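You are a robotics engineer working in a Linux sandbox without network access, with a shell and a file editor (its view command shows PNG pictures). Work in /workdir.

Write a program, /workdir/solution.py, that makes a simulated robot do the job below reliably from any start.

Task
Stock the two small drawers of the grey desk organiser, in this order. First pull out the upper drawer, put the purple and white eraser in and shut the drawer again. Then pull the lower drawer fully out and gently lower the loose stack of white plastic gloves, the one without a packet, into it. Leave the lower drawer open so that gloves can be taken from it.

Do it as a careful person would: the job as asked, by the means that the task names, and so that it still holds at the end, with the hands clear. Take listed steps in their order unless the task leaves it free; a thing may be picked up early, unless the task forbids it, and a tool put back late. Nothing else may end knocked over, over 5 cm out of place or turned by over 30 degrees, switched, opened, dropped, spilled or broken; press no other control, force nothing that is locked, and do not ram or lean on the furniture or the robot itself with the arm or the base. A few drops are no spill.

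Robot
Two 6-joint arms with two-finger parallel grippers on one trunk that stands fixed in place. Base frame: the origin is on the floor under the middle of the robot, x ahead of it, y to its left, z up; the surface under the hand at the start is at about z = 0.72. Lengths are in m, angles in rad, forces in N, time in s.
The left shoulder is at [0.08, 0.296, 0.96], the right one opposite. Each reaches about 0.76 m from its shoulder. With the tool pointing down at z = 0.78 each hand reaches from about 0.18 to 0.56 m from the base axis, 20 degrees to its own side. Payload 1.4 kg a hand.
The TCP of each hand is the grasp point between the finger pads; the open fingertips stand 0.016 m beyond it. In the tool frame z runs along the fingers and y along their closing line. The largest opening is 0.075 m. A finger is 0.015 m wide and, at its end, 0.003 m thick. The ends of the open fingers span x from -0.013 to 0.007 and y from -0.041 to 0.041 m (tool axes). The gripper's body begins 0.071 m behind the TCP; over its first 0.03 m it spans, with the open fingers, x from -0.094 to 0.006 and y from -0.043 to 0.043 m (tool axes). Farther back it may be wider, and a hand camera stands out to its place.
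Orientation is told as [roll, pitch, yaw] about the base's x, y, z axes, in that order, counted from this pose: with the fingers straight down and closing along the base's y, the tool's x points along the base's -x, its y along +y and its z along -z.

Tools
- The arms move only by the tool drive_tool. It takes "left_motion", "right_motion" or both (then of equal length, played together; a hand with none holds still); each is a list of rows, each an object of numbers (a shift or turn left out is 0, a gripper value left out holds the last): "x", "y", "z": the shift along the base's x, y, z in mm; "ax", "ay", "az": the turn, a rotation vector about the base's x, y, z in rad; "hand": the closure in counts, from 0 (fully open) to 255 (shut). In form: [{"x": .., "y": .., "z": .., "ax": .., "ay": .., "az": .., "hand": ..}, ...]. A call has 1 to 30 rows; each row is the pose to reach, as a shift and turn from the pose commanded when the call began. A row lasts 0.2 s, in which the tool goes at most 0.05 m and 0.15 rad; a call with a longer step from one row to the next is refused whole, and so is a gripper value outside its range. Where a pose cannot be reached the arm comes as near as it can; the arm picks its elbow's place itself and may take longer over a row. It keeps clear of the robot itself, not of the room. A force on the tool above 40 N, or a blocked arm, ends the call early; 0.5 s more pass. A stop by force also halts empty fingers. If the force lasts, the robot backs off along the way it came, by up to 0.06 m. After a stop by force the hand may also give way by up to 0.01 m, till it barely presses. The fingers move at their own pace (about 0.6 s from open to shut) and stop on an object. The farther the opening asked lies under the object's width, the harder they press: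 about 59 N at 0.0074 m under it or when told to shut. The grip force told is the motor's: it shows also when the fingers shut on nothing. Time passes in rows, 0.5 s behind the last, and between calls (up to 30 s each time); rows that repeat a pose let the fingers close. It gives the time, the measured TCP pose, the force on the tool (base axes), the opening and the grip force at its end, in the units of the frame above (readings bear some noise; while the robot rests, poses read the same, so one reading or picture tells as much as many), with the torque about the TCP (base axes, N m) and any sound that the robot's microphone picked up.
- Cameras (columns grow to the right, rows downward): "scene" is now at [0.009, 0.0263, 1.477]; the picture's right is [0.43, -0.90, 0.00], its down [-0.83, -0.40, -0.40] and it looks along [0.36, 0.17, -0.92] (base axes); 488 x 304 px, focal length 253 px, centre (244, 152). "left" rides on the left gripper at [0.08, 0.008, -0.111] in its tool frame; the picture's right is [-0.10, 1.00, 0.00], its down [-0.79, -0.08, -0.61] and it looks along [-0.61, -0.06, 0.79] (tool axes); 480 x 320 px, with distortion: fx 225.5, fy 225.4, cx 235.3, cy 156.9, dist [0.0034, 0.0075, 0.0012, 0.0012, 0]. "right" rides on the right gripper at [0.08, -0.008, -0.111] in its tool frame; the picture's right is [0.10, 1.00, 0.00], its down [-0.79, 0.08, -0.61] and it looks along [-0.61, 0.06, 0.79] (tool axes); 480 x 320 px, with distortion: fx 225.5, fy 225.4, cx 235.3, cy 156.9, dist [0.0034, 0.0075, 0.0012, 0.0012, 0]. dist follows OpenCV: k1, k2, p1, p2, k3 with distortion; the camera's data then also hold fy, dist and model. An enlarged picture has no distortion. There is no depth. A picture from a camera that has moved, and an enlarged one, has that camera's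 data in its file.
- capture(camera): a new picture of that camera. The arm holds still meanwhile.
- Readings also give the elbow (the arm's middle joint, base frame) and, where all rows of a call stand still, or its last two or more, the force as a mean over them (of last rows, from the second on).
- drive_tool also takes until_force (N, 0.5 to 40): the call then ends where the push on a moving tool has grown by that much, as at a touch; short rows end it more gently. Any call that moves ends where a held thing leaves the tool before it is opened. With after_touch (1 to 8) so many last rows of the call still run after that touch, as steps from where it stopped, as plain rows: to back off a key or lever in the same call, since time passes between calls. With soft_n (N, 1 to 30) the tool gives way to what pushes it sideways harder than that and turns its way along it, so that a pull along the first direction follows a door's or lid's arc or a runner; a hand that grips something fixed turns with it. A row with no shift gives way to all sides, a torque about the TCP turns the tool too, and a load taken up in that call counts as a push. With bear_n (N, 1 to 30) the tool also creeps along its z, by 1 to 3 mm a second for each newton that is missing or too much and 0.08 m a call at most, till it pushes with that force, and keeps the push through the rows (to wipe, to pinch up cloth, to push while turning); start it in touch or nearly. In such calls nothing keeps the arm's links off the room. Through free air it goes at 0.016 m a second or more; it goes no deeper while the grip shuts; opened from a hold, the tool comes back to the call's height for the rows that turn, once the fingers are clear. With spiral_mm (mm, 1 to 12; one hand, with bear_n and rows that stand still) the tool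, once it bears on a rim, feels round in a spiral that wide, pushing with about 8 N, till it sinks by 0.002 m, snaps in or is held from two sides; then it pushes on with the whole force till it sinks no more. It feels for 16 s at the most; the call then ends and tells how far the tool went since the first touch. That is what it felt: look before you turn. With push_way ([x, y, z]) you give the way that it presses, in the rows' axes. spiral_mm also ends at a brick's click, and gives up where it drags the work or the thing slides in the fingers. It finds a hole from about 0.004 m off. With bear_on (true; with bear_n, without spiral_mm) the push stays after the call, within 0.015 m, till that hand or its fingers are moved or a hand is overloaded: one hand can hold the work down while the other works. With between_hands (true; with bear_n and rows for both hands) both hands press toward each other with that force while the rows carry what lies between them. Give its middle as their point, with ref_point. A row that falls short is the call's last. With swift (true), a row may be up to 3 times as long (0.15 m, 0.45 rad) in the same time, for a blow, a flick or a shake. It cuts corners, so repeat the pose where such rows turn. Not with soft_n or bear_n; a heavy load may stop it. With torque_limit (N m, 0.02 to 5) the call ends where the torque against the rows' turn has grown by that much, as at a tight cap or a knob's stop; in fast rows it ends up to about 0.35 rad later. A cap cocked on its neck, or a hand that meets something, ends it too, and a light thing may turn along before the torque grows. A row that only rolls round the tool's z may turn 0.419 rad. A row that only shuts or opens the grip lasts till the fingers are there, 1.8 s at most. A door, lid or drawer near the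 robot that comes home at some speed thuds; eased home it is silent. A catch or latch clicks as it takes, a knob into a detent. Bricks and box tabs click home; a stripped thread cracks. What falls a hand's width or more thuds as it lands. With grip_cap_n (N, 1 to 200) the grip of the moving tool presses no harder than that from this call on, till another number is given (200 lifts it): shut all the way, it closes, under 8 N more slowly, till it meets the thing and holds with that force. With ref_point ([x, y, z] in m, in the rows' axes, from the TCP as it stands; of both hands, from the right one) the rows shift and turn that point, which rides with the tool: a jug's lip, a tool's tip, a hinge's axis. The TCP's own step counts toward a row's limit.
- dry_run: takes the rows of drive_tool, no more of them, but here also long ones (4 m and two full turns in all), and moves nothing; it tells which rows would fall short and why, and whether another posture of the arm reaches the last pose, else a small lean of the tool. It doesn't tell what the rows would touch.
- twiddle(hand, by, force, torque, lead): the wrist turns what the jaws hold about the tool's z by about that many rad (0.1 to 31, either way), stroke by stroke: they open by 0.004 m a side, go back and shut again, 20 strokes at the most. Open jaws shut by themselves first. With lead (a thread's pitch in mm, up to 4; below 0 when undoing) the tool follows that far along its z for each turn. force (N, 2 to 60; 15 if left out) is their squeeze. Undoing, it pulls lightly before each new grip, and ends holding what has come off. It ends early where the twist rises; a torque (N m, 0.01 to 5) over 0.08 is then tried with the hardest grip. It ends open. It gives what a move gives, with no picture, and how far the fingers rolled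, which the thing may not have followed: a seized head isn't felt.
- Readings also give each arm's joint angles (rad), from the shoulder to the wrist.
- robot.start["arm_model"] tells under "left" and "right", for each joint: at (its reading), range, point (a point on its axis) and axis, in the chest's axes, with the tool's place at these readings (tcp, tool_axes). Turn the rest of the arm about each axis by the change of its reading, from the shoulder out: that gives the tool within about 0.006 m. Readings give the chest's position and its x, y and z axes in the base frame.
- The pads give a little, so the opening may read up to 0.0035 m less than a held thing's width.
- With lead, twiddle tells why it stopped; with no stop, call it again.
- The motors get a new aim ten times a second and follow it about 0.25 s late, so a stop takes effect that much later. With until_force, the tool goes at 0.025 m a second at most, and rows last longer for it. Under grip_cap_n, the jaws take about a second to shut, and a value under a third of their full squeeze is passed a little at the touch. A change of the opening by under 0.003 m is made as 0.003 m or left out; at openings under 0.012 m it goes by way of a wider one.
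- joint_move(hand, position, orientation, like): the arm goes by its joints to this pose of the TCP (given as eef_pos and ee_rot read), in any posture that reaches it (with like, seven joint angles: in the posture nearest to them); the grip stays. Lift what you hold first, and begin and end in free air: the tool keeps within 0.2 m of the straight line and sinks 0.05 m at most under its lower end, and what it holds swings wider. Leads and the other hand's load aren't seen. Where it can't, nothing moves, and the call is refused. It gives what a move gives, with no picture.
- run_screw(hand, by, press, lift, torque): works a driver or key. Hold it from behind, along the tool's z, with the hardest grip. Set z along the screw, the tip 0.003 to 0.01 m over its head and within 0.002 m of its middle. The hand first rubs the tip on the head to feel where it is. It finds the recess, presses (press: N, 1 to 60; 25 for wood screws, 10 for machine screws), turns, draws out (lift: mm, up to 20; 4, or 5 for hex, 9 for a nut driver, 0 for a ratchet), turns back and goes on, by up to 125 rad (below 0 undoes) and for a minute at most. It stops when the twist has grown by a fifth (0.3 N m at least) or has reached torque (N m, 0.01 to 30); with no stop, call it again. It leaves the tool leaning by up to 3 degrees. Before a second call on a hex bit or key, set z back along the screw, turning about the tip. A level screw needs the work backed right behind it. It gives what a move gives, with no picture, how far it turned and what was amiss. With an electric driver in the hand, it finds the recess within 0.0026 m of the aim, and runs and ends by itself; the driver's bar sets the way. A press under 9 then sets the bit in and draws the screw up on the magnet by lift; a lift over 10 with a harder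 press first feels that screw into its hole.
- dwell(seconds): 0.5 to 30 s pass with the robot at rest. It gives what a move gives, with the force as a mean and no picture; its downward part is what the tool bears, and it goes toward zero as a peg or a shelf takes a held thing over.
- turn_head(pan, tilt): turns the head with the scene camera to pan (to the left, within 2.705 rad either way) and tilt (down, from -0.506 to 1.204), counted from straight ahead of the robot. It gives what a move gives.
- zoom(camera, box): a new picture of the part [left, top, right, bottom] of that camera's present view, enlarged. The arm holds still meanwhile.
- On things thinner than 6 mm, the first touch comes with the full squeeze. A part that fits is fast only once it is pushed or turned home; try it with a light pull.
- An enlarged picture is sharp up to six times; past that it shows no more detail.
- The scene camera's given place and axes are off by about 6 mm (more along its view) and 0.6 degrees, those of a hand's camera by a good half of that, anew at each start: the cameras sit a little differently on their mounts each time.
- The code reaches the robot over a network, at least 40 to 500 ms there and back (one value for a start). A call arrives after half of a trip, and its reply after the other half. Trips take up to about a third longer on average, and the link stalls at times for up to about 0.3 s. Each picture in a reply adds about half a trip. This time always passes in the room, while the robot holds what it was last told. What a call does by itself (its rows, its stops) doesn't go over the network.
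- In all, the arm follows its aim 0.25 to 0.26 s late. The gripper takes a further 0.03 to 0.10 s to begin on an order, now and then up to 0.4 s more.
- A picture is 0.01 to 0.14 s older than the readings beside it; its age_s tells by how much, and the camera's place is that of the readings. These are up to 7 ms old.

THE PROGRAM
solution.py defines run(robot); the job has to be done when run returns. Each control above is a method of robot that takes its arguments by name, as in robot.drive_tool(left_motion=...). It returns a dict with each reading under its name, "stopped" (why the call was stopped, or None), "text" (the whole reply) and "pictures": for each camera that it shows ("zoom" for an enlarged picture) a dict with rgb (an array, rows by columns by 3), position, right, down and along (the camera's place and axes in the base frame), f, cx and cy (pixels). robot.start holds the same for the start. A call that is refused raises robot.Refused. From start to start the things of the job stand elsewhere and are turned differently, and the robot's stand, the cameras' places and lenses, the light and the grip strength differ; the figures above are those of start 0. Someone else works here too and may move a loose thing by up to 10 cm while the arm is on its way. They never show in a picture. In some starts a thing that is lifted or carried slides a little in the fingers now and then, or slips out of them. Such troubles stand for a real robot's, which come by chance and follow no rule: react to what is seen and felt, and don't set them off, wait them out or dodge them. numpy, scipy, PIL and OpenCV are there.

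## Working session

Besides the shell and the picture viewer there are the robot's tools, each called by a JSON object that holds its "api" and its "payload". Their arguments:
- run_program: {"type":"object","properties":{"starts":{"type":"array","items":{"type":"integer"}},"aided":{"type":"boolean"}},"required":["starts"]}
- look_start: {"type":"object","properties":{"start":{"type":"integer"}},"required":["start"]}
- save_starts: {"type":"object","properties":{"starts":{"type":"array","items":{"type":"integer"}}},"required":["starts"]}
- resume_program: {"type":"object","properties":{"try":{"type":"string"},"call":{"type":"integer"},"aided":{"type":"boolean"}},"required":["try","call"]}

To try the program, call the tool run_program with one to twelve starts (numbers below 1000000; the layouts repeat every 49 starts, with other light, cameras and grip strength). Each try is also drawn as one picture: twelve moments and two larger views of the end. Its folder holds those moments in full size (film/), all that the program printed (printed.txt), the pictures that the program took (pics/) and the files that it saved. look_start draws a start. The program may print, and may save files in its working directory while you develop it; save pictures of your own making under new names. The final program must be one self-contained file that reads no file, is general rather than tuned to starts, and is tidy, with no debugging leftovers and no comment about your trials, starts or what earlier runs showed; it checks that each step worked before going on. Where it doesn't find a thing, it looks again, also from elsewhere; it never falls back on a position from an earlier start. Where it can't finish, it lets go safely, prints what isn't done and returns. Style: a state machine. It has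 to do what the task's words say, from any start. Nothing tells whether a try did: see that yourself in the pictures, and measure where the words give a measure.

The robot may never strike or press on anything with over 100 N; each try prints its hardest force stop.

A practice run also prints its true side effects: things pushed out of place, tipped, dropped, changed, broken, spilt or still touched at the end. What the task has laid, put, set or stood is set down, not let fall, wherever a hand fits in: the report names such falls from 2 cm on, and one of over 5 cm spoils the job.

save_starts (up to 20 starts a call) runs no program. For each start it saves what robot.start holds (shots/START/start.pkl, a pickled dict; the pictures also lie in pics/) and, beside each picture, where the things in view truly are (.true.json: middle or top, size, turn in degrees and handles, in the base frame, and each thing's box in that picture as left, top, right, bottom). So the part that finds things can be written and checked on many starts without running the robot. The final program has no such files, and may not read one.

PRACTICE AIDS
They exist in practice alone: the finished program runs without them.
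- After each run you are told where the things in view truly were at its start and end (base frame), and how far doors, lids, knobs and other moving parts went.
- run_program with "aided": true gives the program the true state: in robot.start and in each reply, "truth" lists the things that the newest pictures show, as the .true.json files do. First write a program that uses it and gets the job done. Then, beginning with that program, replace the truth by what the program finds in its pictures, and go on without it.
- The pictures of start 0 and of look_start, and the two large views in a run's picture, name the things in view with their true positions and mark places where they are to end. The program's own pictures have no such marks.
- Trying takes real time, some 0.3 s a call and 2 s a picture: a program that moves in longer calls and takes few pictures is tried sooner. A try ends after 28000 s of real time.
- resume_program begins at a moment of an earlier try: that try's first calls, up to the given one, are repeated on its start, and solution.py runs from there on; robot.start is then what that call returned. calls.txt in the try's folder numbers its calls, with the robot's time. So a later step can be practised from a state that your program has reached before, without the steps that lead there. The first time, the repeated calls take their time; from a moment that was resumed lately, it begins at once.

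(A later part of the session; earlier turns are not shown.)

{"api": "run_program", "payload": {"starts": [0,11,28,8,17,26], "aided": true}}

```text
start 0: the program ran to its end; ended at 338 s after 127 calls; force stops 0; side effects: none; picture: runs/016_start0/film.png
truly, at the start (base frame, m): upper organiser drawer middle [0.645, 0.188, 0.789], slid to 0.0 (shut 0.0, open 0.145); eraser middle [0.382, 0.304, 0.726], turned 136.0 degrees; lower organiser drawer middle [0.645, 0.188, 0.739], slid to 0.0 (shut 0.0, open 0.145); loose stack of plastic gloves middle [0.403, -0.021, 0.723], its own corners [[0.336, -0.078, 0.722], [0.469, -0.08, 0.723], [0.459, 0.059, 0.723], [0.328, 0.039, 0.722]], 100% lying open; lower drawer top [0.646, 0.188, 0.728], turned -90.0 degrees; pen middle [0.588, -0.415, 0.725], turned -84.0 degrees; pen middle [0.618, -0.41, 0.725], turned -94.0 degrees; marker pen middle [0.653, -0.42, 0.729], turned -87.0 degrees; glue stick middle [0.7, -0.372, 0.768], turned -70.0 degrees; antiseptic tube middle [0.75, -0.455, 0.776], turned -120.0 degrees; lid middle [0.81, -0.445, 0.81], turned -130.0 degrees
truly, at the end (base frame, m): upper organiser drawer middle [0.665, 0.186, 0.789], slid to 0.0003 (shut 0.0, open 0.145); eraser middle [0.644, 0.187, 0.786], turned 176.0 degrees; upper drawer top [0.666, 0.186, 0.778], turned -94.0 degrees; lower organiser drawer middle [0.665, 0.186, 0.739], slid to -0.0 (shut 0.0, open 0.145); loose stack of plastic gloves middle [0.403, -0.021, 0.723], its own corners [[0.336, -0.078, 0.722], [0.469, -0.08, 0.723], [0.459, 0.059, 0.723], [0.328, 0.039, 0.722]], 100% lying open; desk organiser middle [0.665, 0.098, 0.776], turned -94.0 degrees
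truly, parts that move: upper organiser drawer slides from 0 (shut) to 145 (open) mm: 0 at the start, 0 to 140.9 on the way, 0.3 at the end; lower organiser drawer slides from 0 (shut) to 145 (open) mm: 0 at the start, 0 to 0.1 on the way, -0 at the end
Trouble while pulling out the lower drawer: the fingers missed the lip.
Trouble while pulling out the lower drawer: the hand was stopped: stopped in row 3 (left hand): the held thing left the tool; the commanded pose is now the measured one.
Trouble while pulling out the lower drawer: the fingers missed the lip.
Trouble while pulling out the lower drawer: the hand was stopped: stopped in row 3 (left hand): the held thing left the tool; the commanded pose is now the measured one.
Not done.

start 11: the program ran to its end; ended at 212 s after 93 calls; force stops 0; side effects: none; picture: runs/016_start11/film.png
truly, at the start (base frame, m): upper organiser drawer middle [0.745, 0.238, 0.789], slid to 0.0 (shut 0.0, open 0.145); eraser middle [0.478, 0.378, 0.726], turned -42.0 degrees; lower organiser drawer middle [0.745, 0.238, 0.739], slid to 0.0 (shut 0.0, open 0.145); loose stack of plastic gloves middle [0.503, 0.029, 0.723], its own corners [[0.436, -0.028, 0.722], [0.569, -0.03, 0.723], [0.559, 0.109, 0.723], [0.428, 0.089, 0.722]], 100% lying open
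truly, at the end (base frame, m): upper organiser drawer middle [0.744, 0.241, 0.789], slid to 0.0 (shut 0.0, open 0.145); eraser middle [0.721, 0.239, 0.786], turned -1.0 degrees; lower organiser drawer middle [0.6, 0.244, 0.739], slid to 0.145 (shut 0.0, open 0.145); loose stack of plastic gloves middle [0.593, 0.245, 0.741], its own corners [[0.549, 0.224, 0.731], [0.632, 0.199, 0.731], [0.639, 0.288, 0.731], [0.532, 0.29, 0.749]], 77% lying open; lower drawer top [0.6, 0.244, 0.728], turned -91.0 degrees
truly, parts that move: upper organiser drawer slides from 0 (shut) to 145 (open) mm: 0 at the start, 0 to 140.4 on the way, 0 at the end; lower organiser drawer slides from 0 (shut) to 145 (open) mm: 0 at the start, 0 to 145 on the way, 145 at the end
Done: the eraser is in the shut upper drawer and the gloves are in the open lower one.

start 28: the program ran to its end; ended at 264 s after 110 calls; force stops 0; side effects: none; picture: runs/016_start28/film.png
truly, at the start (base frame, m): upper organiser drawer middle [0.745, 0.138, 0.789], slid to 0.0 (shut 0.0, open 0.145); eraser middle [0.473, 0.118, 0.726], turned 72.0 degrees; lower organiser drawer middle [0.745, 0.138, 0.739], slid to 0.0 (shut 0.0, open 0.145); loose stack of plastic gloves middle [0.503, -0.071, 0.723], its own corners [[0.436, -0.128, 0.722], [0.568, -0.131, 0.723], [0.559, 0.009, 0.723], [0.428, -0.011, 0.722]], 100% lying open
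truly, at the end (base frame, m): upper organiser drawer middle [0.745, 0.14, 0.789], slid to 0.0 (shut 0.0, open 0.145); eraser middle [0.722, 0.139, 0.786], turned 179.0 degrees; lower organiser drawer middle [0.6, 0.141, 0.739], slid to 0.145 (shut 0.0, open 0.145); loose stack of plastic gloves middle [0.592, 0.139, 0.742], its own corners [[0.54, 0.139, 0.732], [0.655, 0.096, 0.731], [0.592, 0.186, 0.733], [0.518, 0.176, 0.731]], 73% lying open; lower drawer top [0.601, 0.141, 0.728], turned -91.0 degrees
truly, parts that move: upper organiser drawer slides from 0 (shut) to 145 (open) mm: 0 at the start, 0 to 140.2 on the way, 0 at the end; lower organiser drawer slides from 0 (shut) to 145 (open) mm: 0 at the start, 0 to 145 on the way, 145 at the end
Done: the eraser is in the shut upper drawer and the gloves are in the open lower one.

start 8: the program ran to its end; ended at 296 s after 136 calls; force stops 0; side effects: none; picture: runs/016_start8/film.png
truly, at the start (base frame, m): upper organiser drawer middle [0.645, 0.138, 0.789], slid to 0.0 (shut 0.0, open 0.145); eraser middle [0.318, 0.208, 0.726], turned -160.0 degrees; lower organiser drawer middle [0.645, 0.138, 0.739], slid to 0.0 (shut 0.0, open 0.145); loose stack of plastic gloves middle [0.403, -0.071, 0.723], its own corners [[0.336, -0.128, 0.722], [0.469, -0.13, 0.723], [0.459, 0.009, 0.723], [0.328, -0.011, 0.722]], 100% lying open
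truly, at the end (base frame, m): upper organiser drawer middle [0.662, 0.137, 0.789], slid to 0.0001 (shut 0.0, open 0.145); eraser middle [0.621, 0.139, 0.786], turned 177.0 degrees; lower organiser drawer middle [0.517, 0.145, 0.739], slid to 0.145 (shut 0.0, open 0.145); loose stack of plastic gloves middle [0.503, 0.148, 0.741], its own corners [[0.432, 0.125, 0.738], [0.534, 0.099, 0.731], [0.536, 0.188, 0.731], [0.449, 0.193, 0.768]], 77% lying open; lower drawer top [0.518, 0.145, 0.728], turned -93.0 degrees; packet of large gloves middle [0.511, 0.542, 0.723], its own corners [[0.397, 0.45, 0.721], [0.513, 0.455, 0.72], [0.513, 0.63, 0.72], [0.399, 0.634, 0.726]], 75% lying open
truly, parts that move: upper organiser drawer slides from 0 (shut) to 145 (open) mm: 0 at the start, 0 to 139.5 on the way, 0.1 at the end; lower organiser drawer slides from 0 (shut) to 145 (open) mm: 0 at the start, 0 to 145 on the way, 145 at the end
Trouble while picking up the eraser: the hand was stopped: stopped in row 6 (left hand): the held thing left the tool; the commanded pose is now the measured one.
Trouble while pulling out the lower drawer: the fingers missed the lip.
Trouble while pulling out the lower drawer: the fingers missed the lip.
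Done: the eraser is in the shut upper drawer and the gloves are in the open lower one.

start 17: the program ran to its end; ended at 360 s after 157 calls; force stops 0; side effects: none; picture: runs/016_start17/film.png
truly, at the start (base frame, m): upper organiser drawer middle [0.645, 0.188, 0.789], slid to 0.0 (shut 0.0, open 0.145); eraser middle [0.264, 0.456, 0.726], turned 41.0 degrees; lower organiser drawer middle [0.645, 0.188, 0.739], slid to 0.0 (shut 0.0, open 0.145); loose stack of plastic gloves middle [0.403, -0.021, 0.723], its own corners [[0.336, -0.078, 0.722], [0.469, -0.08, 0.723], [0.459, 0.059, 0.723], [0.328, 0.039, 0.722]], 100% lying open; lower drawer top [0.646, 0.188, 0.728], turned -90.0 degrees; pen middle [0.588, -0.415, 0.725], turned -84.0 degrees; pen middle [0.618, -0.41, 0.725], turned -94.0 degrees; marker pen middle [0.653, -0.42, 0.729], turned -87.0 degrees; glue stick middle [0.7, -0.372, 0.768], turned -70.0 degrees; antiseptic tube middle [0.75, -0.455, 0.776], turned -120.0 degrees; packet of large gloves middle [0.511, 0.592, 0.723], its own corners [[0.397, 0.5, 0.721], [0.513, 0.505, 0.72], [0.513, 0.68, 0.72], [0.399, 0.684, 0.726]], 75% lying open; lid middle [0.81, -0.445, 0.81], turned -130.0 degrees
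truly, at the end (base frame, m): upper organiser drawer middle [0.667, 0.19, 0.789], slid to 0.0022 (shut 0.0, open 0.145); eraser middle [0.646, 0.192, 0.786], turned -6.0 degrees; lower organiser drawer middle [0.669, 0.189, 0.739], slid to -0.0 (shut 0.0, open 0.145); loose stack of plastic gloves middle [0.403, -0.021, 0.723], its own corners [[0.336, -0.078, 0.722], [0.469, -0.08, 0.723], [0.459, 0.059, 0.723], [0.328, 0.039, 0.722]], 100% lying open; desk organiser middle [0.666, 0.101, 0.776], turned -95.0 degrees; packet of large gloves middle [0.511, 0.592, 0.723], its own corners [[0.397, 0.5, 0.721], [0.513, 0.505, 0.72], [0.513, 0.68, 0.72], [0.399, 0.684, 0.726]], 75% lying open
truly, parts that move: upper organiser drawer slides from 0 (shut) to 145 (open) mm: 0 at the start, 0 to 141.3 on the way, 2.2 at the end; lower organiser drawer slides from 0 (shut) to 145 (open) mm: 0 at the start, 0 to 0.1 on the way, -0 at the end
Trouble while pulling out the lower drawer: the fingers missed the lip.
Not done.

start 26: the program ran to its end; ended at 243 s after 117 calls; force stops 0; side effects: none; picture: runs/016_start26/film.png
truly, at the start (base frame, m): upper organiser drawer middle [0.645, 0.188, 0.789], slid to 0.0 (shut 0.0, open 0.145); eraser middle [0.523, 0.276, 0.726], turned 162.0 degrees; upper drawer top [0.646, 0.188, 0.778], turned -90.0 degrees; lower organiser drawer middle [0.645, 0.188, 0.739], slid to 0.0 (shut 0.0, open 0.145); loose stack of plastic gloves middle [0.403, -0.021, 0.723], its own corners [[0.336, -0.078, 0.722], [0.469, -0.08, 0.723], [0.459, 0.059, 0.723], [0.328, 0.039, 0.722]], 100% lying open; pen middle [0.588, -0.415, 0.725], turned -84.0 degrees; pen middle [0.618, -0.41, 0.725], turned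 -94.0 degrees; marker pen middle [0.653, -0.42, 0.729], turned -87.0 degrees; glue stick middle [0.7, -0.372, 0.768], turned -70.0 degrees; antiseptic tube middle [0.75, -0.455, 0.776], turned -120.0 degrees; lid middle [0.81, -0.445, 0.81], turned -130.0 degrees
truly, at the end (base frame, m): upper organiser drawer middle [0.668, 0.187, 0.789], slid to 0.0001 (shut 0.0, open 0.145); eraser middle [0.644, 0.188, 0.786], turned 176.0 degrees; lower organiser drawer middle [0.668, 0.187, 0.739], slid to 0.0002 (shut 0.0, open 0.145); loose stack of plastic gloves middle [0.403, -0.021, 0.723], its own corners [[0.336, -0.078, 0.722], [0.469, -0.08, 0.723], [0.459, 0.059, 0.723], [0.328, 0.039, 0.722]], 100% lying open; desk organiser middle [0.668, 0.099, 0.776], turned -93.0 degrees; packet of large gloves middle [0.511, 0.592, 0.723], its own corners [[0.397, 0.5, 0.721], [0.513, 0.505, 0.72], [0.513, 0.68, 0.72], [0.399, 0.684, 0.726]], 75% lying open
truly, parts that move: upper organiser drawer slides from 0 (shut) to 145 (open) mm: 0 at the start, 0 to 139.6 on the way, 0.1 at the end; lower organiser drawer slides from 0 (shut) to 145 (open) mm: 0 at the start, 0 to 0.2 on the way, 0.2 at the end
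Trouble while pulling out the lower drawer: the fingers missed the lip.
Trouble while pulling out the lower drawer: the fingers missed the lip.
Trouble while pulling out the lower drawer: the fingers missed the lip.
Not done.
```

```bash
cd /workdir; wc -l src/*.py dev/*.py; cat src/g_job.py
```

```text
    77 src/a_geom.py
   127 src/b_models.py
   295 src/c_vision.py
   144 src/d_find.py
   241 src/e_arm.py
   117 src/f_plan.py
   484 src/g_job.py
    32 dev/an1.py
    16 dev/an2.py
    27 dev/an3.py
    25 dev/an4.py
    24 dev/an5.py
    14 dev/b1.py
    11 dev/b10.py
    14 dev/b11.py
     5 dev/b12.py
    11 dev/b13.py
    15 dev/b2.py
    13 dev/b3.py
    13 dev/b4.py
    27 dev/b5.py
    10 dev/b6.py
    20 dev/b7.py
    34 dev/b8.py
    37 dev/b9.py
    15 dev/bench.py
    13 dev/c3.py
    20 dev/c4.py
    37 dev/cal1.py
    47 dev/cal2.py
    13 dev/dat.py
    17 dev/e1.py
    33 dev/e2.py
    25 dev/e3.py
     4 dev/ed.py
    41 dev/kin.py
    60 dev/lib0.py
    44 dev/main.py
    10 dev/mods.py
    15 dev/mont.py
    13 dev/multi.py
    28 dev/rec.py
    13 dev/show.py
    34 dev/srch.py
    18 dev/t1.py
    22 dev/t2.py
    23 dev/t3.py
     9 dev/t4.py
    20 dev/t5.py
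     9 dev/tab.py
   169 dev/vis.py
    40 dev/x1.py
    26 dev/x2.py
    12 dev/x3.py
    29 dev/x4.py
    13 dev/x5.py
    48 dev/xl.py
  2753 total
# ---------------------------------------------------------------------------------------------
# The job
# ---------------------------------------------------------------------------------------------

UPPER_OUT = 135 * MM            # how far the upper drawer is drawn for the eraser
SHUT_WITHIN = 2 * MM
OPEN_WITHIN = 6 * MM
TRAVEL_Z = TABLE_Z + 150 * MM   # fingertips clear of the organiser
GLOVES_CARRY_Z = TABLE_Z + 200 * MM
LIP_OPENING = 15 * MM
LIP_GRIP, ERASER_GRIP, GLOVES_GRIP, GLOVES_PRESS = 20, 25, 30, 14      # N
MOST_VISITS = 4

# Parts of the hand camera's picture: round the fingertips, and round a drawer's front.
FINGERS_BOX, FRONT_BOX = (120, 60, 360, 220), (75, 0, 405, 220)

RIGHT_REST = pose((0.27, -0.29, 1.03), TOOL_DOWN)
LEFT_REST = pose((0.2, 0.55, 1.02), from_above(55 * DEG))
# Where the left hand waits and how the head is turned for a look over the table.
LOOKOUTS = [(LEFT_REST, 0.35, 1.0), (pose((0.3, 0.12, 1.0), from_above(20 * DEG, 10 * DEG)), 0.8, 1.1)]
# The parts of the table that the head's camera enlarges: x, y and half their size.
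TABLE_PARTS = [(0.52, 0.2, 0.27), (0.35, 0.45, 0.2), (0.6, 0.45, 0.2), (0.42, -0.05, 0.25)]
# Where the hand's camera searches, in the organiser's frame: x, y and the way it faces.
SEARCH_PLACES = [(-0.22, 0.2, -40), (-0.1, 0.2, 0), (-0.22, 0.3, 30), (-0.27, -0.05, -40)]


class State(Enum):
    """Each state is carried out by the method of Job that bears its name."""
    PREPARE = "making room"
    SURVEY = "looking over the table"
    CHOOSE = "choosing the next step"
    OPEN_UPPER = "pulling out the upper drawer"
    FETCH_ERASER = "picking up the eraser"
    MOVE_ERASER = "moving the eraser clear of the organiser"
    STOW_ERASER = "putting the eraser in"
    SHUT_UPPER = "shutting the upper drawer"
    OPEN_LOWER = "pulling out the lower drawer"
    FETCH_GLOVES = "picking up the gloves"
    STOW_GLOVES = "lowering the gloves in"
    CHECK_GLOVES = "checking the gloves"
    RECOVER = "backing off"
    DONE = "done"


def square(centre, half):
    return np.asarray(centre) + np.array(list(product((-half, half), (-half, half), (0,))))


class Job:
    def __init__(self, robot):
        self.robot = robot
        self.arm, self.other_arm = Arm(robot, "left"), Arm(robot, "right")
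        self.visits = Counter()
        self.organiser = None
        self.outs = {UPPER: 0.0, LOWER: 0.0}
        self.unsure = set()         # drawers that may have moved since they were measured
        self.eye_measured = False
        self.eraser = self.gloves = self.grasp = None
        self.sheets = []
        self.eraser_in = self.gloves_in = False

    def run(self):
        state = State.PREPARE
        while state is not State.DONE:
            self.visits[state] += 1
            if self.visits[state] > MOST_VISITS * (5 if state is State.CHOOSE else 1):
                self.give_up()
                return
            try:
                state = getattr(self, state.name.lower())()
            except (Trouble, self.robot.Refused) as trouble:
                print(f"Trouble while {state.value}: {trouble}.")
                state = State.RECOVER
        print("Done: the eraser is in the shut upper drawer and the gloves are in the open lower one.")

    # --- Seeing ------------------------------------------------------------------------------

    def at(self, x, y, z):
        return apply(self.organiser, (x, y, z))

    def floor_of(self, drawer):
        return DRAWER_RISE[drawer] + DRAWER_FLOOR_Z

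    def planner(self, outs=None):
        return Planner(self.arm, self.organiser, outs or self.outs)

    def hand_in_view(self):
        return placed(hand_faces(self.arm.opening, self.grasp is not None), inverse(self.arm.eye))

    def sight(self, view, loose=()):
        """Learns from a picture of the organiser where the hand is and how far drawers are out."""
        local = view.at(inverse(self.organiser) @ view.pose)
        fit = locate_organiser(local, self.outs, self.hand_in_view(), loose, self.arm.doubt)
        tool = self.organiser @ fit.camera @ inverse(self.arm.eye)
        if fit.score < POOR_FIT or self.arm.distance_to(tool) > (12 if fit.score > FAIR_FIT else 4) * self.arm.doubt:
            raise Trouble("the organiser isn't seen as expected")
        self.arm.correct(tool)
        self.outs = dict(fit.outs)
        return view.at(tool @ self.arm.eye)

    def table_in(self, view, by_hand):
        """The part of a view that shows the table, or what lies on it."""
        local = view.at(inverse(self.organiser) @ view.pose)
        faces = organiser_faces(self.outs) + (placed(self.hand_in_view(), local.pose) if by_hand else [])
        hidden = grown(draw(faces, local, 1).part != TABLE, 3)
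        if not by_hand:
            hidden |= self.arm.hides(view) | self.other_arm.hides(view)
        return ~hidden

    def in_upper_drawer(self, eraser):
        x, y, z = apply(inverse(self.organiser), eraser.pose[:3, 3])
        return -self.outs[UPPER] < x < 20 * MM and abs(y) < DRAWER_INNER_Y and z > DRAWER_RISE[UPPER]

    def erasers_in(self, view, doubt=4 * MM):
        """What looks like the eraser, in the upper drawer or on the table."""
        found = [eraser for eraser in find_erasers(view, TABLE_Z + self.floor_of(UPPER), doubt)
                 if self.in_upper_drawer(eraser)] + find_erasers(view, TABLE_Z, doubt)
        return sorted((eraser for eraser in found if eraser.misfit < 4), key=lambda eraser: eraser.misfit)

    def gloves_in_view(self, view, by_hand):
        """The unprinted white thing on the table that is most like the gloves."""
        sheets = find_sheets(view, self.table_in(view, by_hand), 25e-4)
        if not by_hand:
            self.sheets += sheets
        plain = [sheet for sheet in sheets if sheet.printed < 0.01 and sheet.cut < 0.6
                 and np.ptp(sheet.points, axis=0).max() < 0.35]
        return max(plain, key=lambda sheet: sheet.area * (1 - sheet.cut), default=None)

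    def look_from_head(self, pan, tilt):
        """Finds the organiser and then, beside it, the thing that is to go in next."""
        self.robot.turn_head(pan=pan, tilt=tilt)
        whole = View.of(self.robot.capture(camera="scene")["pictures"]["scene"])
        correction = np.eye(4)

        def enlarge(x, y, half):
            box = whole.box_round(square((x, y, TABLE_Z), half))
            view = View.of(self.robot.zoom(camera="scene", box=box)["pictures"]["zoom"])
            return view.at(correction @ view.pose)

        for part in TABLE_PARTS:
            view = enlarge(*part)
            if part is TABLE_PARTS[0]:
                found, score = find_organiser(view, self.outs)
                if self.organiser is None:
                    if score < POOR_FIT:
                        return
                    self.organiser = found
                if score > POOR_FIT:
                    correction = self.organiser @ inverse(found)
                    view = view.at(correction @ view.pose)
            self.gloves = self.gloves or self.gloves_in_view(view, by_hand=False)
            for eraser in [] if self.eraser_in else self.erasers_in(view)[:3]:
                self.eraser = self.eraser or next(iter(self.erasers_in(enlarge(*eraser.pose[:2, 3], 0.07))), None)
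            if self.next_thing():
                return

    def look_from_hand(self, x, y, yaw):
        self.hover(self.at(x, y, 0.2), (5, 15, 25), MAX_OPENING, yaw * DEG)
        view = self.arm.look()
        if self.eraser_in:
            self.gloves = self.gloves_in_view(view, by_hand=True)
        else:
            self.eraser = next(iter(self.erasers_in(view)), None)

    def next_thing(self):
        return self.gloves if self.eraser_in else self.eraser

    def view_drawers(self, loose=()):
        """Looks at the whole of both drawers from above and before them."""
        self.hover(self.at(-0.19, 0, 0.17), (20, 30, 10), MAX_OPENING)
        corners = list(product((-0.2, 0.05), (-0.13, 0.1), (0, 0.11)))
        view = self.arm.look(self.arm.box_round(apply(self.organiser, corners)))
        local = view.at(inverse(self.organiser) @ view.pose)
        for drawer in self.unsure:
            self.outs = max((align_organiser(local, {**self.outs, drawer: out}, self.hand_in_view(), [drawer],
                                             ROUGH_TO_FINE[:2]) for out in np.linspace(0, STROKE, 11)),
                            key=lambda fit: fit.score).outs
        view = self.sight(view, list(self.unsure.union(loose)))
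        self.unsure.clear()
        return view

    def measure_eye(self):
        """Finds how the hand's camera truly sits, from the open fingers against the light."""
        for x, tilt in ((-0.15, 35), (-0.12, 45)):
            self.hover(self.at(x, 0, 0.215), [tilt], MAX_OPENING)
            fit = align_fingers(self.arm.look(FINGERS_BOX).at(self.arm.mount), self.arm.opening)
            if fit.score > 0.75:
                self.arm.eye = fit.camera
                self.sight(self.arm.look((60, 0, 420, 240)))
                self.eye_measured = True
                return
        raise Trouble("the fingers aren't seen clearly")

    # --- Moving ------------------------------------------------------------------------------

    def travel(self, target, opening=None, step=30 * MM):
        """Goes to the target straight if that is clear, else over the organiser."""
        start = self.arm.tool
        if self.organiser is not None and not self.way_is_clear(start, target):
            above = [shifted(tool, Z * max(0, TRAVEL_Z - apply(tool, TIP)[2])) for tool in (start, target)]
            if opening is not None and self.arm.distance_to(above[0]) > 5 * MM:
                self.arm.go(above[0], step=step)
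            self.arm.go(*above, target, opening=opening, step=step)
        else:
            self.arm.go(target, opening=opening, step=step)

    def way_is_clear(self, start, target):
        way = self.arm.line(start, target, 15 * MM)
        return (min(lowest(tool, MAX_OPENING) for tool in way) > TABLE_Z + 35 * MM
                and self.planner().clear(way, MAX_OPENING, 22 * MM))

    def hover(self, point, tilts, opening=None, yaw=0.0):
        """Brings the fingertips to the point, from above, at the first of the tilts in reach."""
        tools = [tip_at(point, from_above(heading(self.organiser) + yaw, tilt * DEG)) for tilt in tilts]
        self.travel(next(filter(self.arm.reaches, tools), tools[0]), opening)

    def advance(self, point, step=3 * MM):
        """Takes the fingertips to the point without turning the hand."""
        self.arm.shift(point - self.arm.tip, step)

    def face_drawer(self, drawer, height, opening, goal):
        """Brings the fingertips close before a drawer's front, at that height on it."""
        def spot(out, gap):
            return self.at(-out - gap, 0, DRAWER_RISE[drawer] + height)

        choices = [from_the_front(heading(self.organiser), pitch * DEG) for pitch in (26, 30, 34, 38, 42)]
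        ends = [spot(min(self.outs[drawer], goal), 0), spot(self.outs[drawer], 50 * MM), spot(goal, 40 * MM)]
        axes = next((axes for axes in choices
                     if self.arm.reaches(*(tip_at(end, axes) for end in ends), margin=0.04)), choices[-1])
        loose = [drawer] if self.outs[drawer] > SHUT_WITHIN else []
        self.travel(tip_at(spot(self.outs[drawer], 50 * MM), axes), opening)
        self.sight(self.arm.look(FRONT_BOX), loose)
        self.arm.go(tip_at(spot(self.outs[drawer], 27 * MM), axes), step=6 * MM)
        self.sight(self.arm.look(FRONT_BOX), loose)
        self.advance(spot(self.outs[drawer], 14 * MM))

    def slide(self, drawer, travel):
        """Moves the drawer that is held or touched that far outward, and measures where it got."""
        self.unsure.add(drawer)
        before = self.arm.tip
        self.arm.shift(self.organiser[:3, 0] * -travel, 8 * MM)
        self.outs[drawer] = min(STROKE, self.outs[drawer] + (before - self.arm.tip) @ self.organiser[:3, 0])
        self.sight(self.arm.look(FRONT_BOX), [drawer])
        self.unsure.remove(drawer)

    def leave_drawer(self, drawer):
        self.unsure.add(drawer)
        self.arm.shift(self.organiser[:3, :3] @ (-28 * MM, 0, 6 * MM), 8 * MM)
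        self.sight(self.arm.look(FRONT_BOX), [drawer])
        self.unsure.remove(drawer)

    def pull(self, drawer, goal):
        """Pinches the lip of a drawer and draws it out."""
        height = LIP_Z + 1.5 * MM
        self.face_drawer(drawer, height, LIP_OPENING, goal)
        reach = LIP_OPENING / 2 * -self.arm.tool[2, 2]
        self.advance(self.at(-self.outs[drawer] - reach - 0.5 * MM, 0, DRAWER_RISE[drawer] + height))
        if not 2 * MM < self.arm.grip(LIP_GRIP) < 8 * MM:
            raise Trouble("the fingers missed the lip")
        self.sight(self.arm.look(FRONT_BOX))
        for _ in range(3):
            if self.outs[drawer] < goal - 3.5 * MM:
                self.slide(drawer, min(75 * MM, goal - self.outs[drawer]) + 5 * MM)
            if self.arm.opening < 1.5 * MM:
                self.unsure.add(drawer)
                raise Trouble("the lip slipped from the fingers")
        self.arm.release(LIP_OPENING)
        self.leave_drawer(drawer)

    def plan_set_down(self, spots, outs):
        """The tool's pose that sets the eraser down on the first of the spots that will do."""
        planner = self.planner(outs)
        for margin in (11 * MM, 6 * MM):
            tool = planner.set_down(self.eraser, self.grasp, spots, margin)
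            if tool is not None:
                return tool
        raise Trouble("there is no room to set the eraser down")

    def let_go(self, opening):
        self.arm.release(opening)
        self.grasp = None

    # --- States ------------------------------------------------------------------------------

    def prepare(self):
        self.other_arm.go(RIGHT_REST)
        return State.SURVEY

    def survey(self):
        """Looks for the next thing from the head and, where that fails, from the hand."""
        self.eraser, self.gloves, self.sheets = None, None, []
        for rest, pan, tilt in LOOKOUTS:
            if not self.next_thing():
                self.travel(rest)
                self.look_from_head(pan, tilt)
        if self.organiser is None:
            raise Trouble("the organiser isn't found")
        if not self.eye_measured:
            self.measure_eye()
        for place in SEARCH_PLACES:
            if not self.next_thing():
                self.look_from_hand(*place)
        return State.CHOOSE

    def upper_is_open(self):
        return self.outs[UPPER] > UPPER_OUT - 12 * MM

    def choose(self):
        upper_is_shut = self.outs[UPPER] < SHUT_WITHIN
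        if not self.eraser_in:
            if self.eraser is None:
                return State.SURVEY if upper_is_shut else State.SHUT_UPPER
            if self.in_upper_drawer(self.eraser) or self.easy_grasp():
                return State.FETCH_ERASER if self.upper_is_open() else State.OPEN_UPPER
            return State.FETCH_ERASER if upper_is_shut else State.SHUT_UPPER
        if not upper_is_shut:
            return State.SHUT_UPPER
        if self.outs[LOWER] < STROKE - OPEN_WITHIN:
            return State.OPEN_LOWER
        if not self.gloves_in:
            return State.SURVEY if self.gloves is None else State.FETCH_GLOVES
        self.travel(LEFT_REST)
        return State.DONE

    def easy_grasp(self):
        """A grasp of the eraser with room to spare beside the open upper drawer, or None."""
        return self.planner({**self.outs, UPPER: UPPER_OUT}).grasp(self.eraser, 14 * MM, limit=12)

    def open_upper(self):
        self.pull(UPPER, UPPER_OUT)
        return State.CHOOSE

    def fetch_eraser(self):
        planner = self.planner()
        grasp = (planner.grasp(self.eraser, 14 * MM, limit=12) or planner.grasp(self.eraser, 9 * MM)
                 or planner.grasp(self.eraser, 4 * MM))
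        if grasp is None:
            raise Trouble("the eraser lies out of reach")
        tool = grasp.tool
        self.travel(lookout(tool), grasp.opening)
        for half, height in ((0.14, 28 * MM), (0.07, 7 * MM)):
            expected = self.eraser.pose
            seen = self.erasers_in(self.arm.look(self.arm.box_round(square(expected[:3, 3], half))))
            if not seen:
                raise Trouble("the eraser is no longer where it was")
            self.eraser = seen[0]
            shift = self.eraser.pose[:3, 3] - expected[:3, 3]
            turn = (heading(self.eraser.pose) - heading(expected) + np.pi / 2) % np.pi - np.pi / 2
            if norm(shift) > 16 * MM or abs(turn) > 12 * DEG:
                self.arm.go(lookout(tool))
                return State.CHOOSE
            tool = flat_pose(*self.eraser.pose[:3, 3], turn) @ pose(-expected[:3, 3]) @ tool
            self.arm.go(shifted(tool, height * Z), step=height / 2)
        self.arm.touch_down()
        width = self.arm.grip(ERASER_GRIP)
        sections = [section for section in ERASER_SECTIONS if abs(section[0] - width) < 3.5 * MM]
        if not sections:
            raise Trouble("the fingers missed the eraser")
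        self.eraser = self.eraser._replace(width=sections[0][0], height=sections[0][1])
        self.grasp = grasp
        self.arm.shift(30 * MM * Z, 10 * MM)
        return self.carry_on()

    def carry_on(self):
        if self.eraser_in:
            return State.STOW_GLOVES
        return State.STOW_ERASER if self.upper_is_open() else State.MOVE_ERASER

    def move_eraser(self):
        spots = [self.at(x, y, 0) for y in (0.17, 0.22, 0.12) for x in (-0.2, -0.14, -0.26)]
        spots = [spot for spot in spots
                 if all(np.linalg.norm(sheet.points - spot, axis=1).min() > 70 * MM for sheet in self.sheets)]
        tool = self.plan_set_down(spots, {**self.outs, UPPER: UPPER_OUT})
        self.travel(shifted(tool, 40 * MM * Z), step=20 * MM)
        self.arm.go(shifted(tool, 10 * MM * Z), step=10 * MM)
        self.arm.touch_down()
        self.let_go(self.eraser.width + 12 * MM)
        self.arm.shift(60 * MM * Z, 15 * MM)
        return State.SURVEY

    def stow_eraser(self):
        spots = [self.at(share * -self.outs[UPPER], 0, self.floor_of(UPPER)) for share in (0.55, 0.61, 0.48)]
        tool = self.plan_set_down(spots, self.outs)
        self.travel(shifted(tool, 75 * MM * Z), step=20 * MM)
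        self.sight(self.arm.look())
        self.arm.go(shifted(tool, 25 * MM * Z), step=10 * MM)
        self.advance(apply(tool, TIP) + 2 * MM * Z, 4 * MM)
        self.let_go(self.eraser.width + 12 * MM)
        self.arm.shift(75 * MM * Z, 15 * MM)
        seen = self.erasers_in(self.arm.look())
        if not (seen and self.in_upper_drawer(seen[0])):
            raise Trouble("the eraser isn't seen in the drawer")
        self.eraser_in = True
        return State.CHOOSE

    def shut_upper(self):
        """Pushes the drawer home with the shut fingers, the last of the way slowly."""
        height = LIP_Z - 18 * MM
        self.face_drawer(UPPER, height, 0.0, 0.0)
        self.advance(self.at(-self.outs[UPPER] - 2 * MM, 0, DRAWER_RISE[UPPER] + height))
        if self.outs[UPPER] > 30 * MM:
            self.slide(UPPER, 20 * MM - self.outs[UPPER])
        self.unsure.add(UPPER)
        self.advance(self.at(1.5 * MM, 0, DRAWER_RISE[UPPER] + height), 2 * MM)
        self.outs[UPPER] = 0.0
        self.leave_drawer(UPPER)
        return State.CHOOSE if self.eraser_in else State.SURVEY

    def open_lower(self):
        self.pull(LOWER, STROKE)
        self.view_drawers([LOWER])
        return State.CHOOSE

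    def fetch_gloves(self):
        """Presses the open fingers on the stack, so that they gather all its layers."""
        for _ in range(3):
            self.hover(self.gloves.centre + (-70 * MM, 0, 130 * MM), (20, 28, 10, 36), MAX_OPENING)
            self.gloves = self.gloves_in_view(self.arm.look(), by_hand=True)
            if self.gloves is None:
                raise Trouble("the gloves are no longer where they were")
            if self.gloves.cut < 0.1:
                break
        plan = self.planner().pinch(self.gloves.centre, self.gloves.yaw, (MAX_OPENING, 55 * MM), 8 * MM)
        if plan is None:
            raise Trouble("the gloves lie out of reach")
        tool, opening = plan
        self.arm.go(lookout(tool), shifted(tool, 18 * MM * Z), step=15 * MM, opening=opening)
        view = self.arm.look()
        table = self.table_in(view, by_hand=True)
        pixels = view.project(self.gloves.points)
        columns, rows = pixels[view.shows(pixels)].astype(int).T
        if white_on(view, table)[rows, columns].sum() < 0.7 * table[rows, columns].sum():
            raise Trouble("the gloves are no longer where they were")
        self.arm.touch_down()
        with self.arm.pressing(GLOVES_PRESS):
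            width = self.arm.grip(GLOVES_GRIP)
        if width < 2 * MM:
            raise Trouble("the fingers missed the gloves")
        self.grasp = Grasp(tool, opening, np.arccos(-tool[2, 2]), 0.0)
        return State.STOW_GLOVES

    def stow_gloves(self):
        self.arm.shift((GLOVES_CARRY_Z - self.arm.tip[2]) * Z, 15 * MM)
        if self.arm.opening < 1.5 * MM:
            raise Trouble("the gloves slipped from the fingers")
        spot = self.at(-0.45 * self.outs[LOWER], 0, self.floor_of(LOWER) + 15 * MM)
        ways = [[tip_at(point, from_above(heading(self.organiser), tilt * DEG))
                 for point in (np.r_[spot[:2], GLOVES_CARRY_Z], spot)] for tilt in (22, 28, 34)]
        above, inside = next((way for way in ways if self.arm.reaches(*way)), ways[-1])
        self.arm.go(above, step=15 * MM)
        self.arm.go(inside, step=7 * MM)
        self.let_go(30 * MM)
        self.arm.shift(100 * MM * Z, 10 * MM)
        return State.CHECK_GLOVES

    def check_gloves(self):
        self.view_drawers([LOWER])
        self.gloves_in = True
        return State.CHOOSE

    def recover(self):
        """Goes on with a thing that is still held; else frees the fingers and looks round anew."""
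        self.arm.note(self.robot.dwell(seconds=0.5))
        if self.grasp and self.arm.opening > (1.5 * MM if self.eraser_in else 7 * MM):
            return self.carry_on()
        self.grasp = None
        self.back_off()
        if self.eye_measured and self.unsure:
            self.view_drawers()
        return State.SURVEY

    def back_off(self):
        level = -self.arm.tool[2, 2] < np.cos(46 * DEG)
        self.arm.release(max(self.arm.opening, LIP_OPENING if level else 34 * MM))
        if self.arm.tip[2] < TRAVEL_Z - 20 * MM:
            with suppress(Trouble):
                self.arm.shift(-25 * MM * self.arm.tool[:3, 2] if level else 40 * MM * Z, 10 * MM)

    def give_up(self):
        print("Not done.")


def run(robot):
    Job(robot).run()
```

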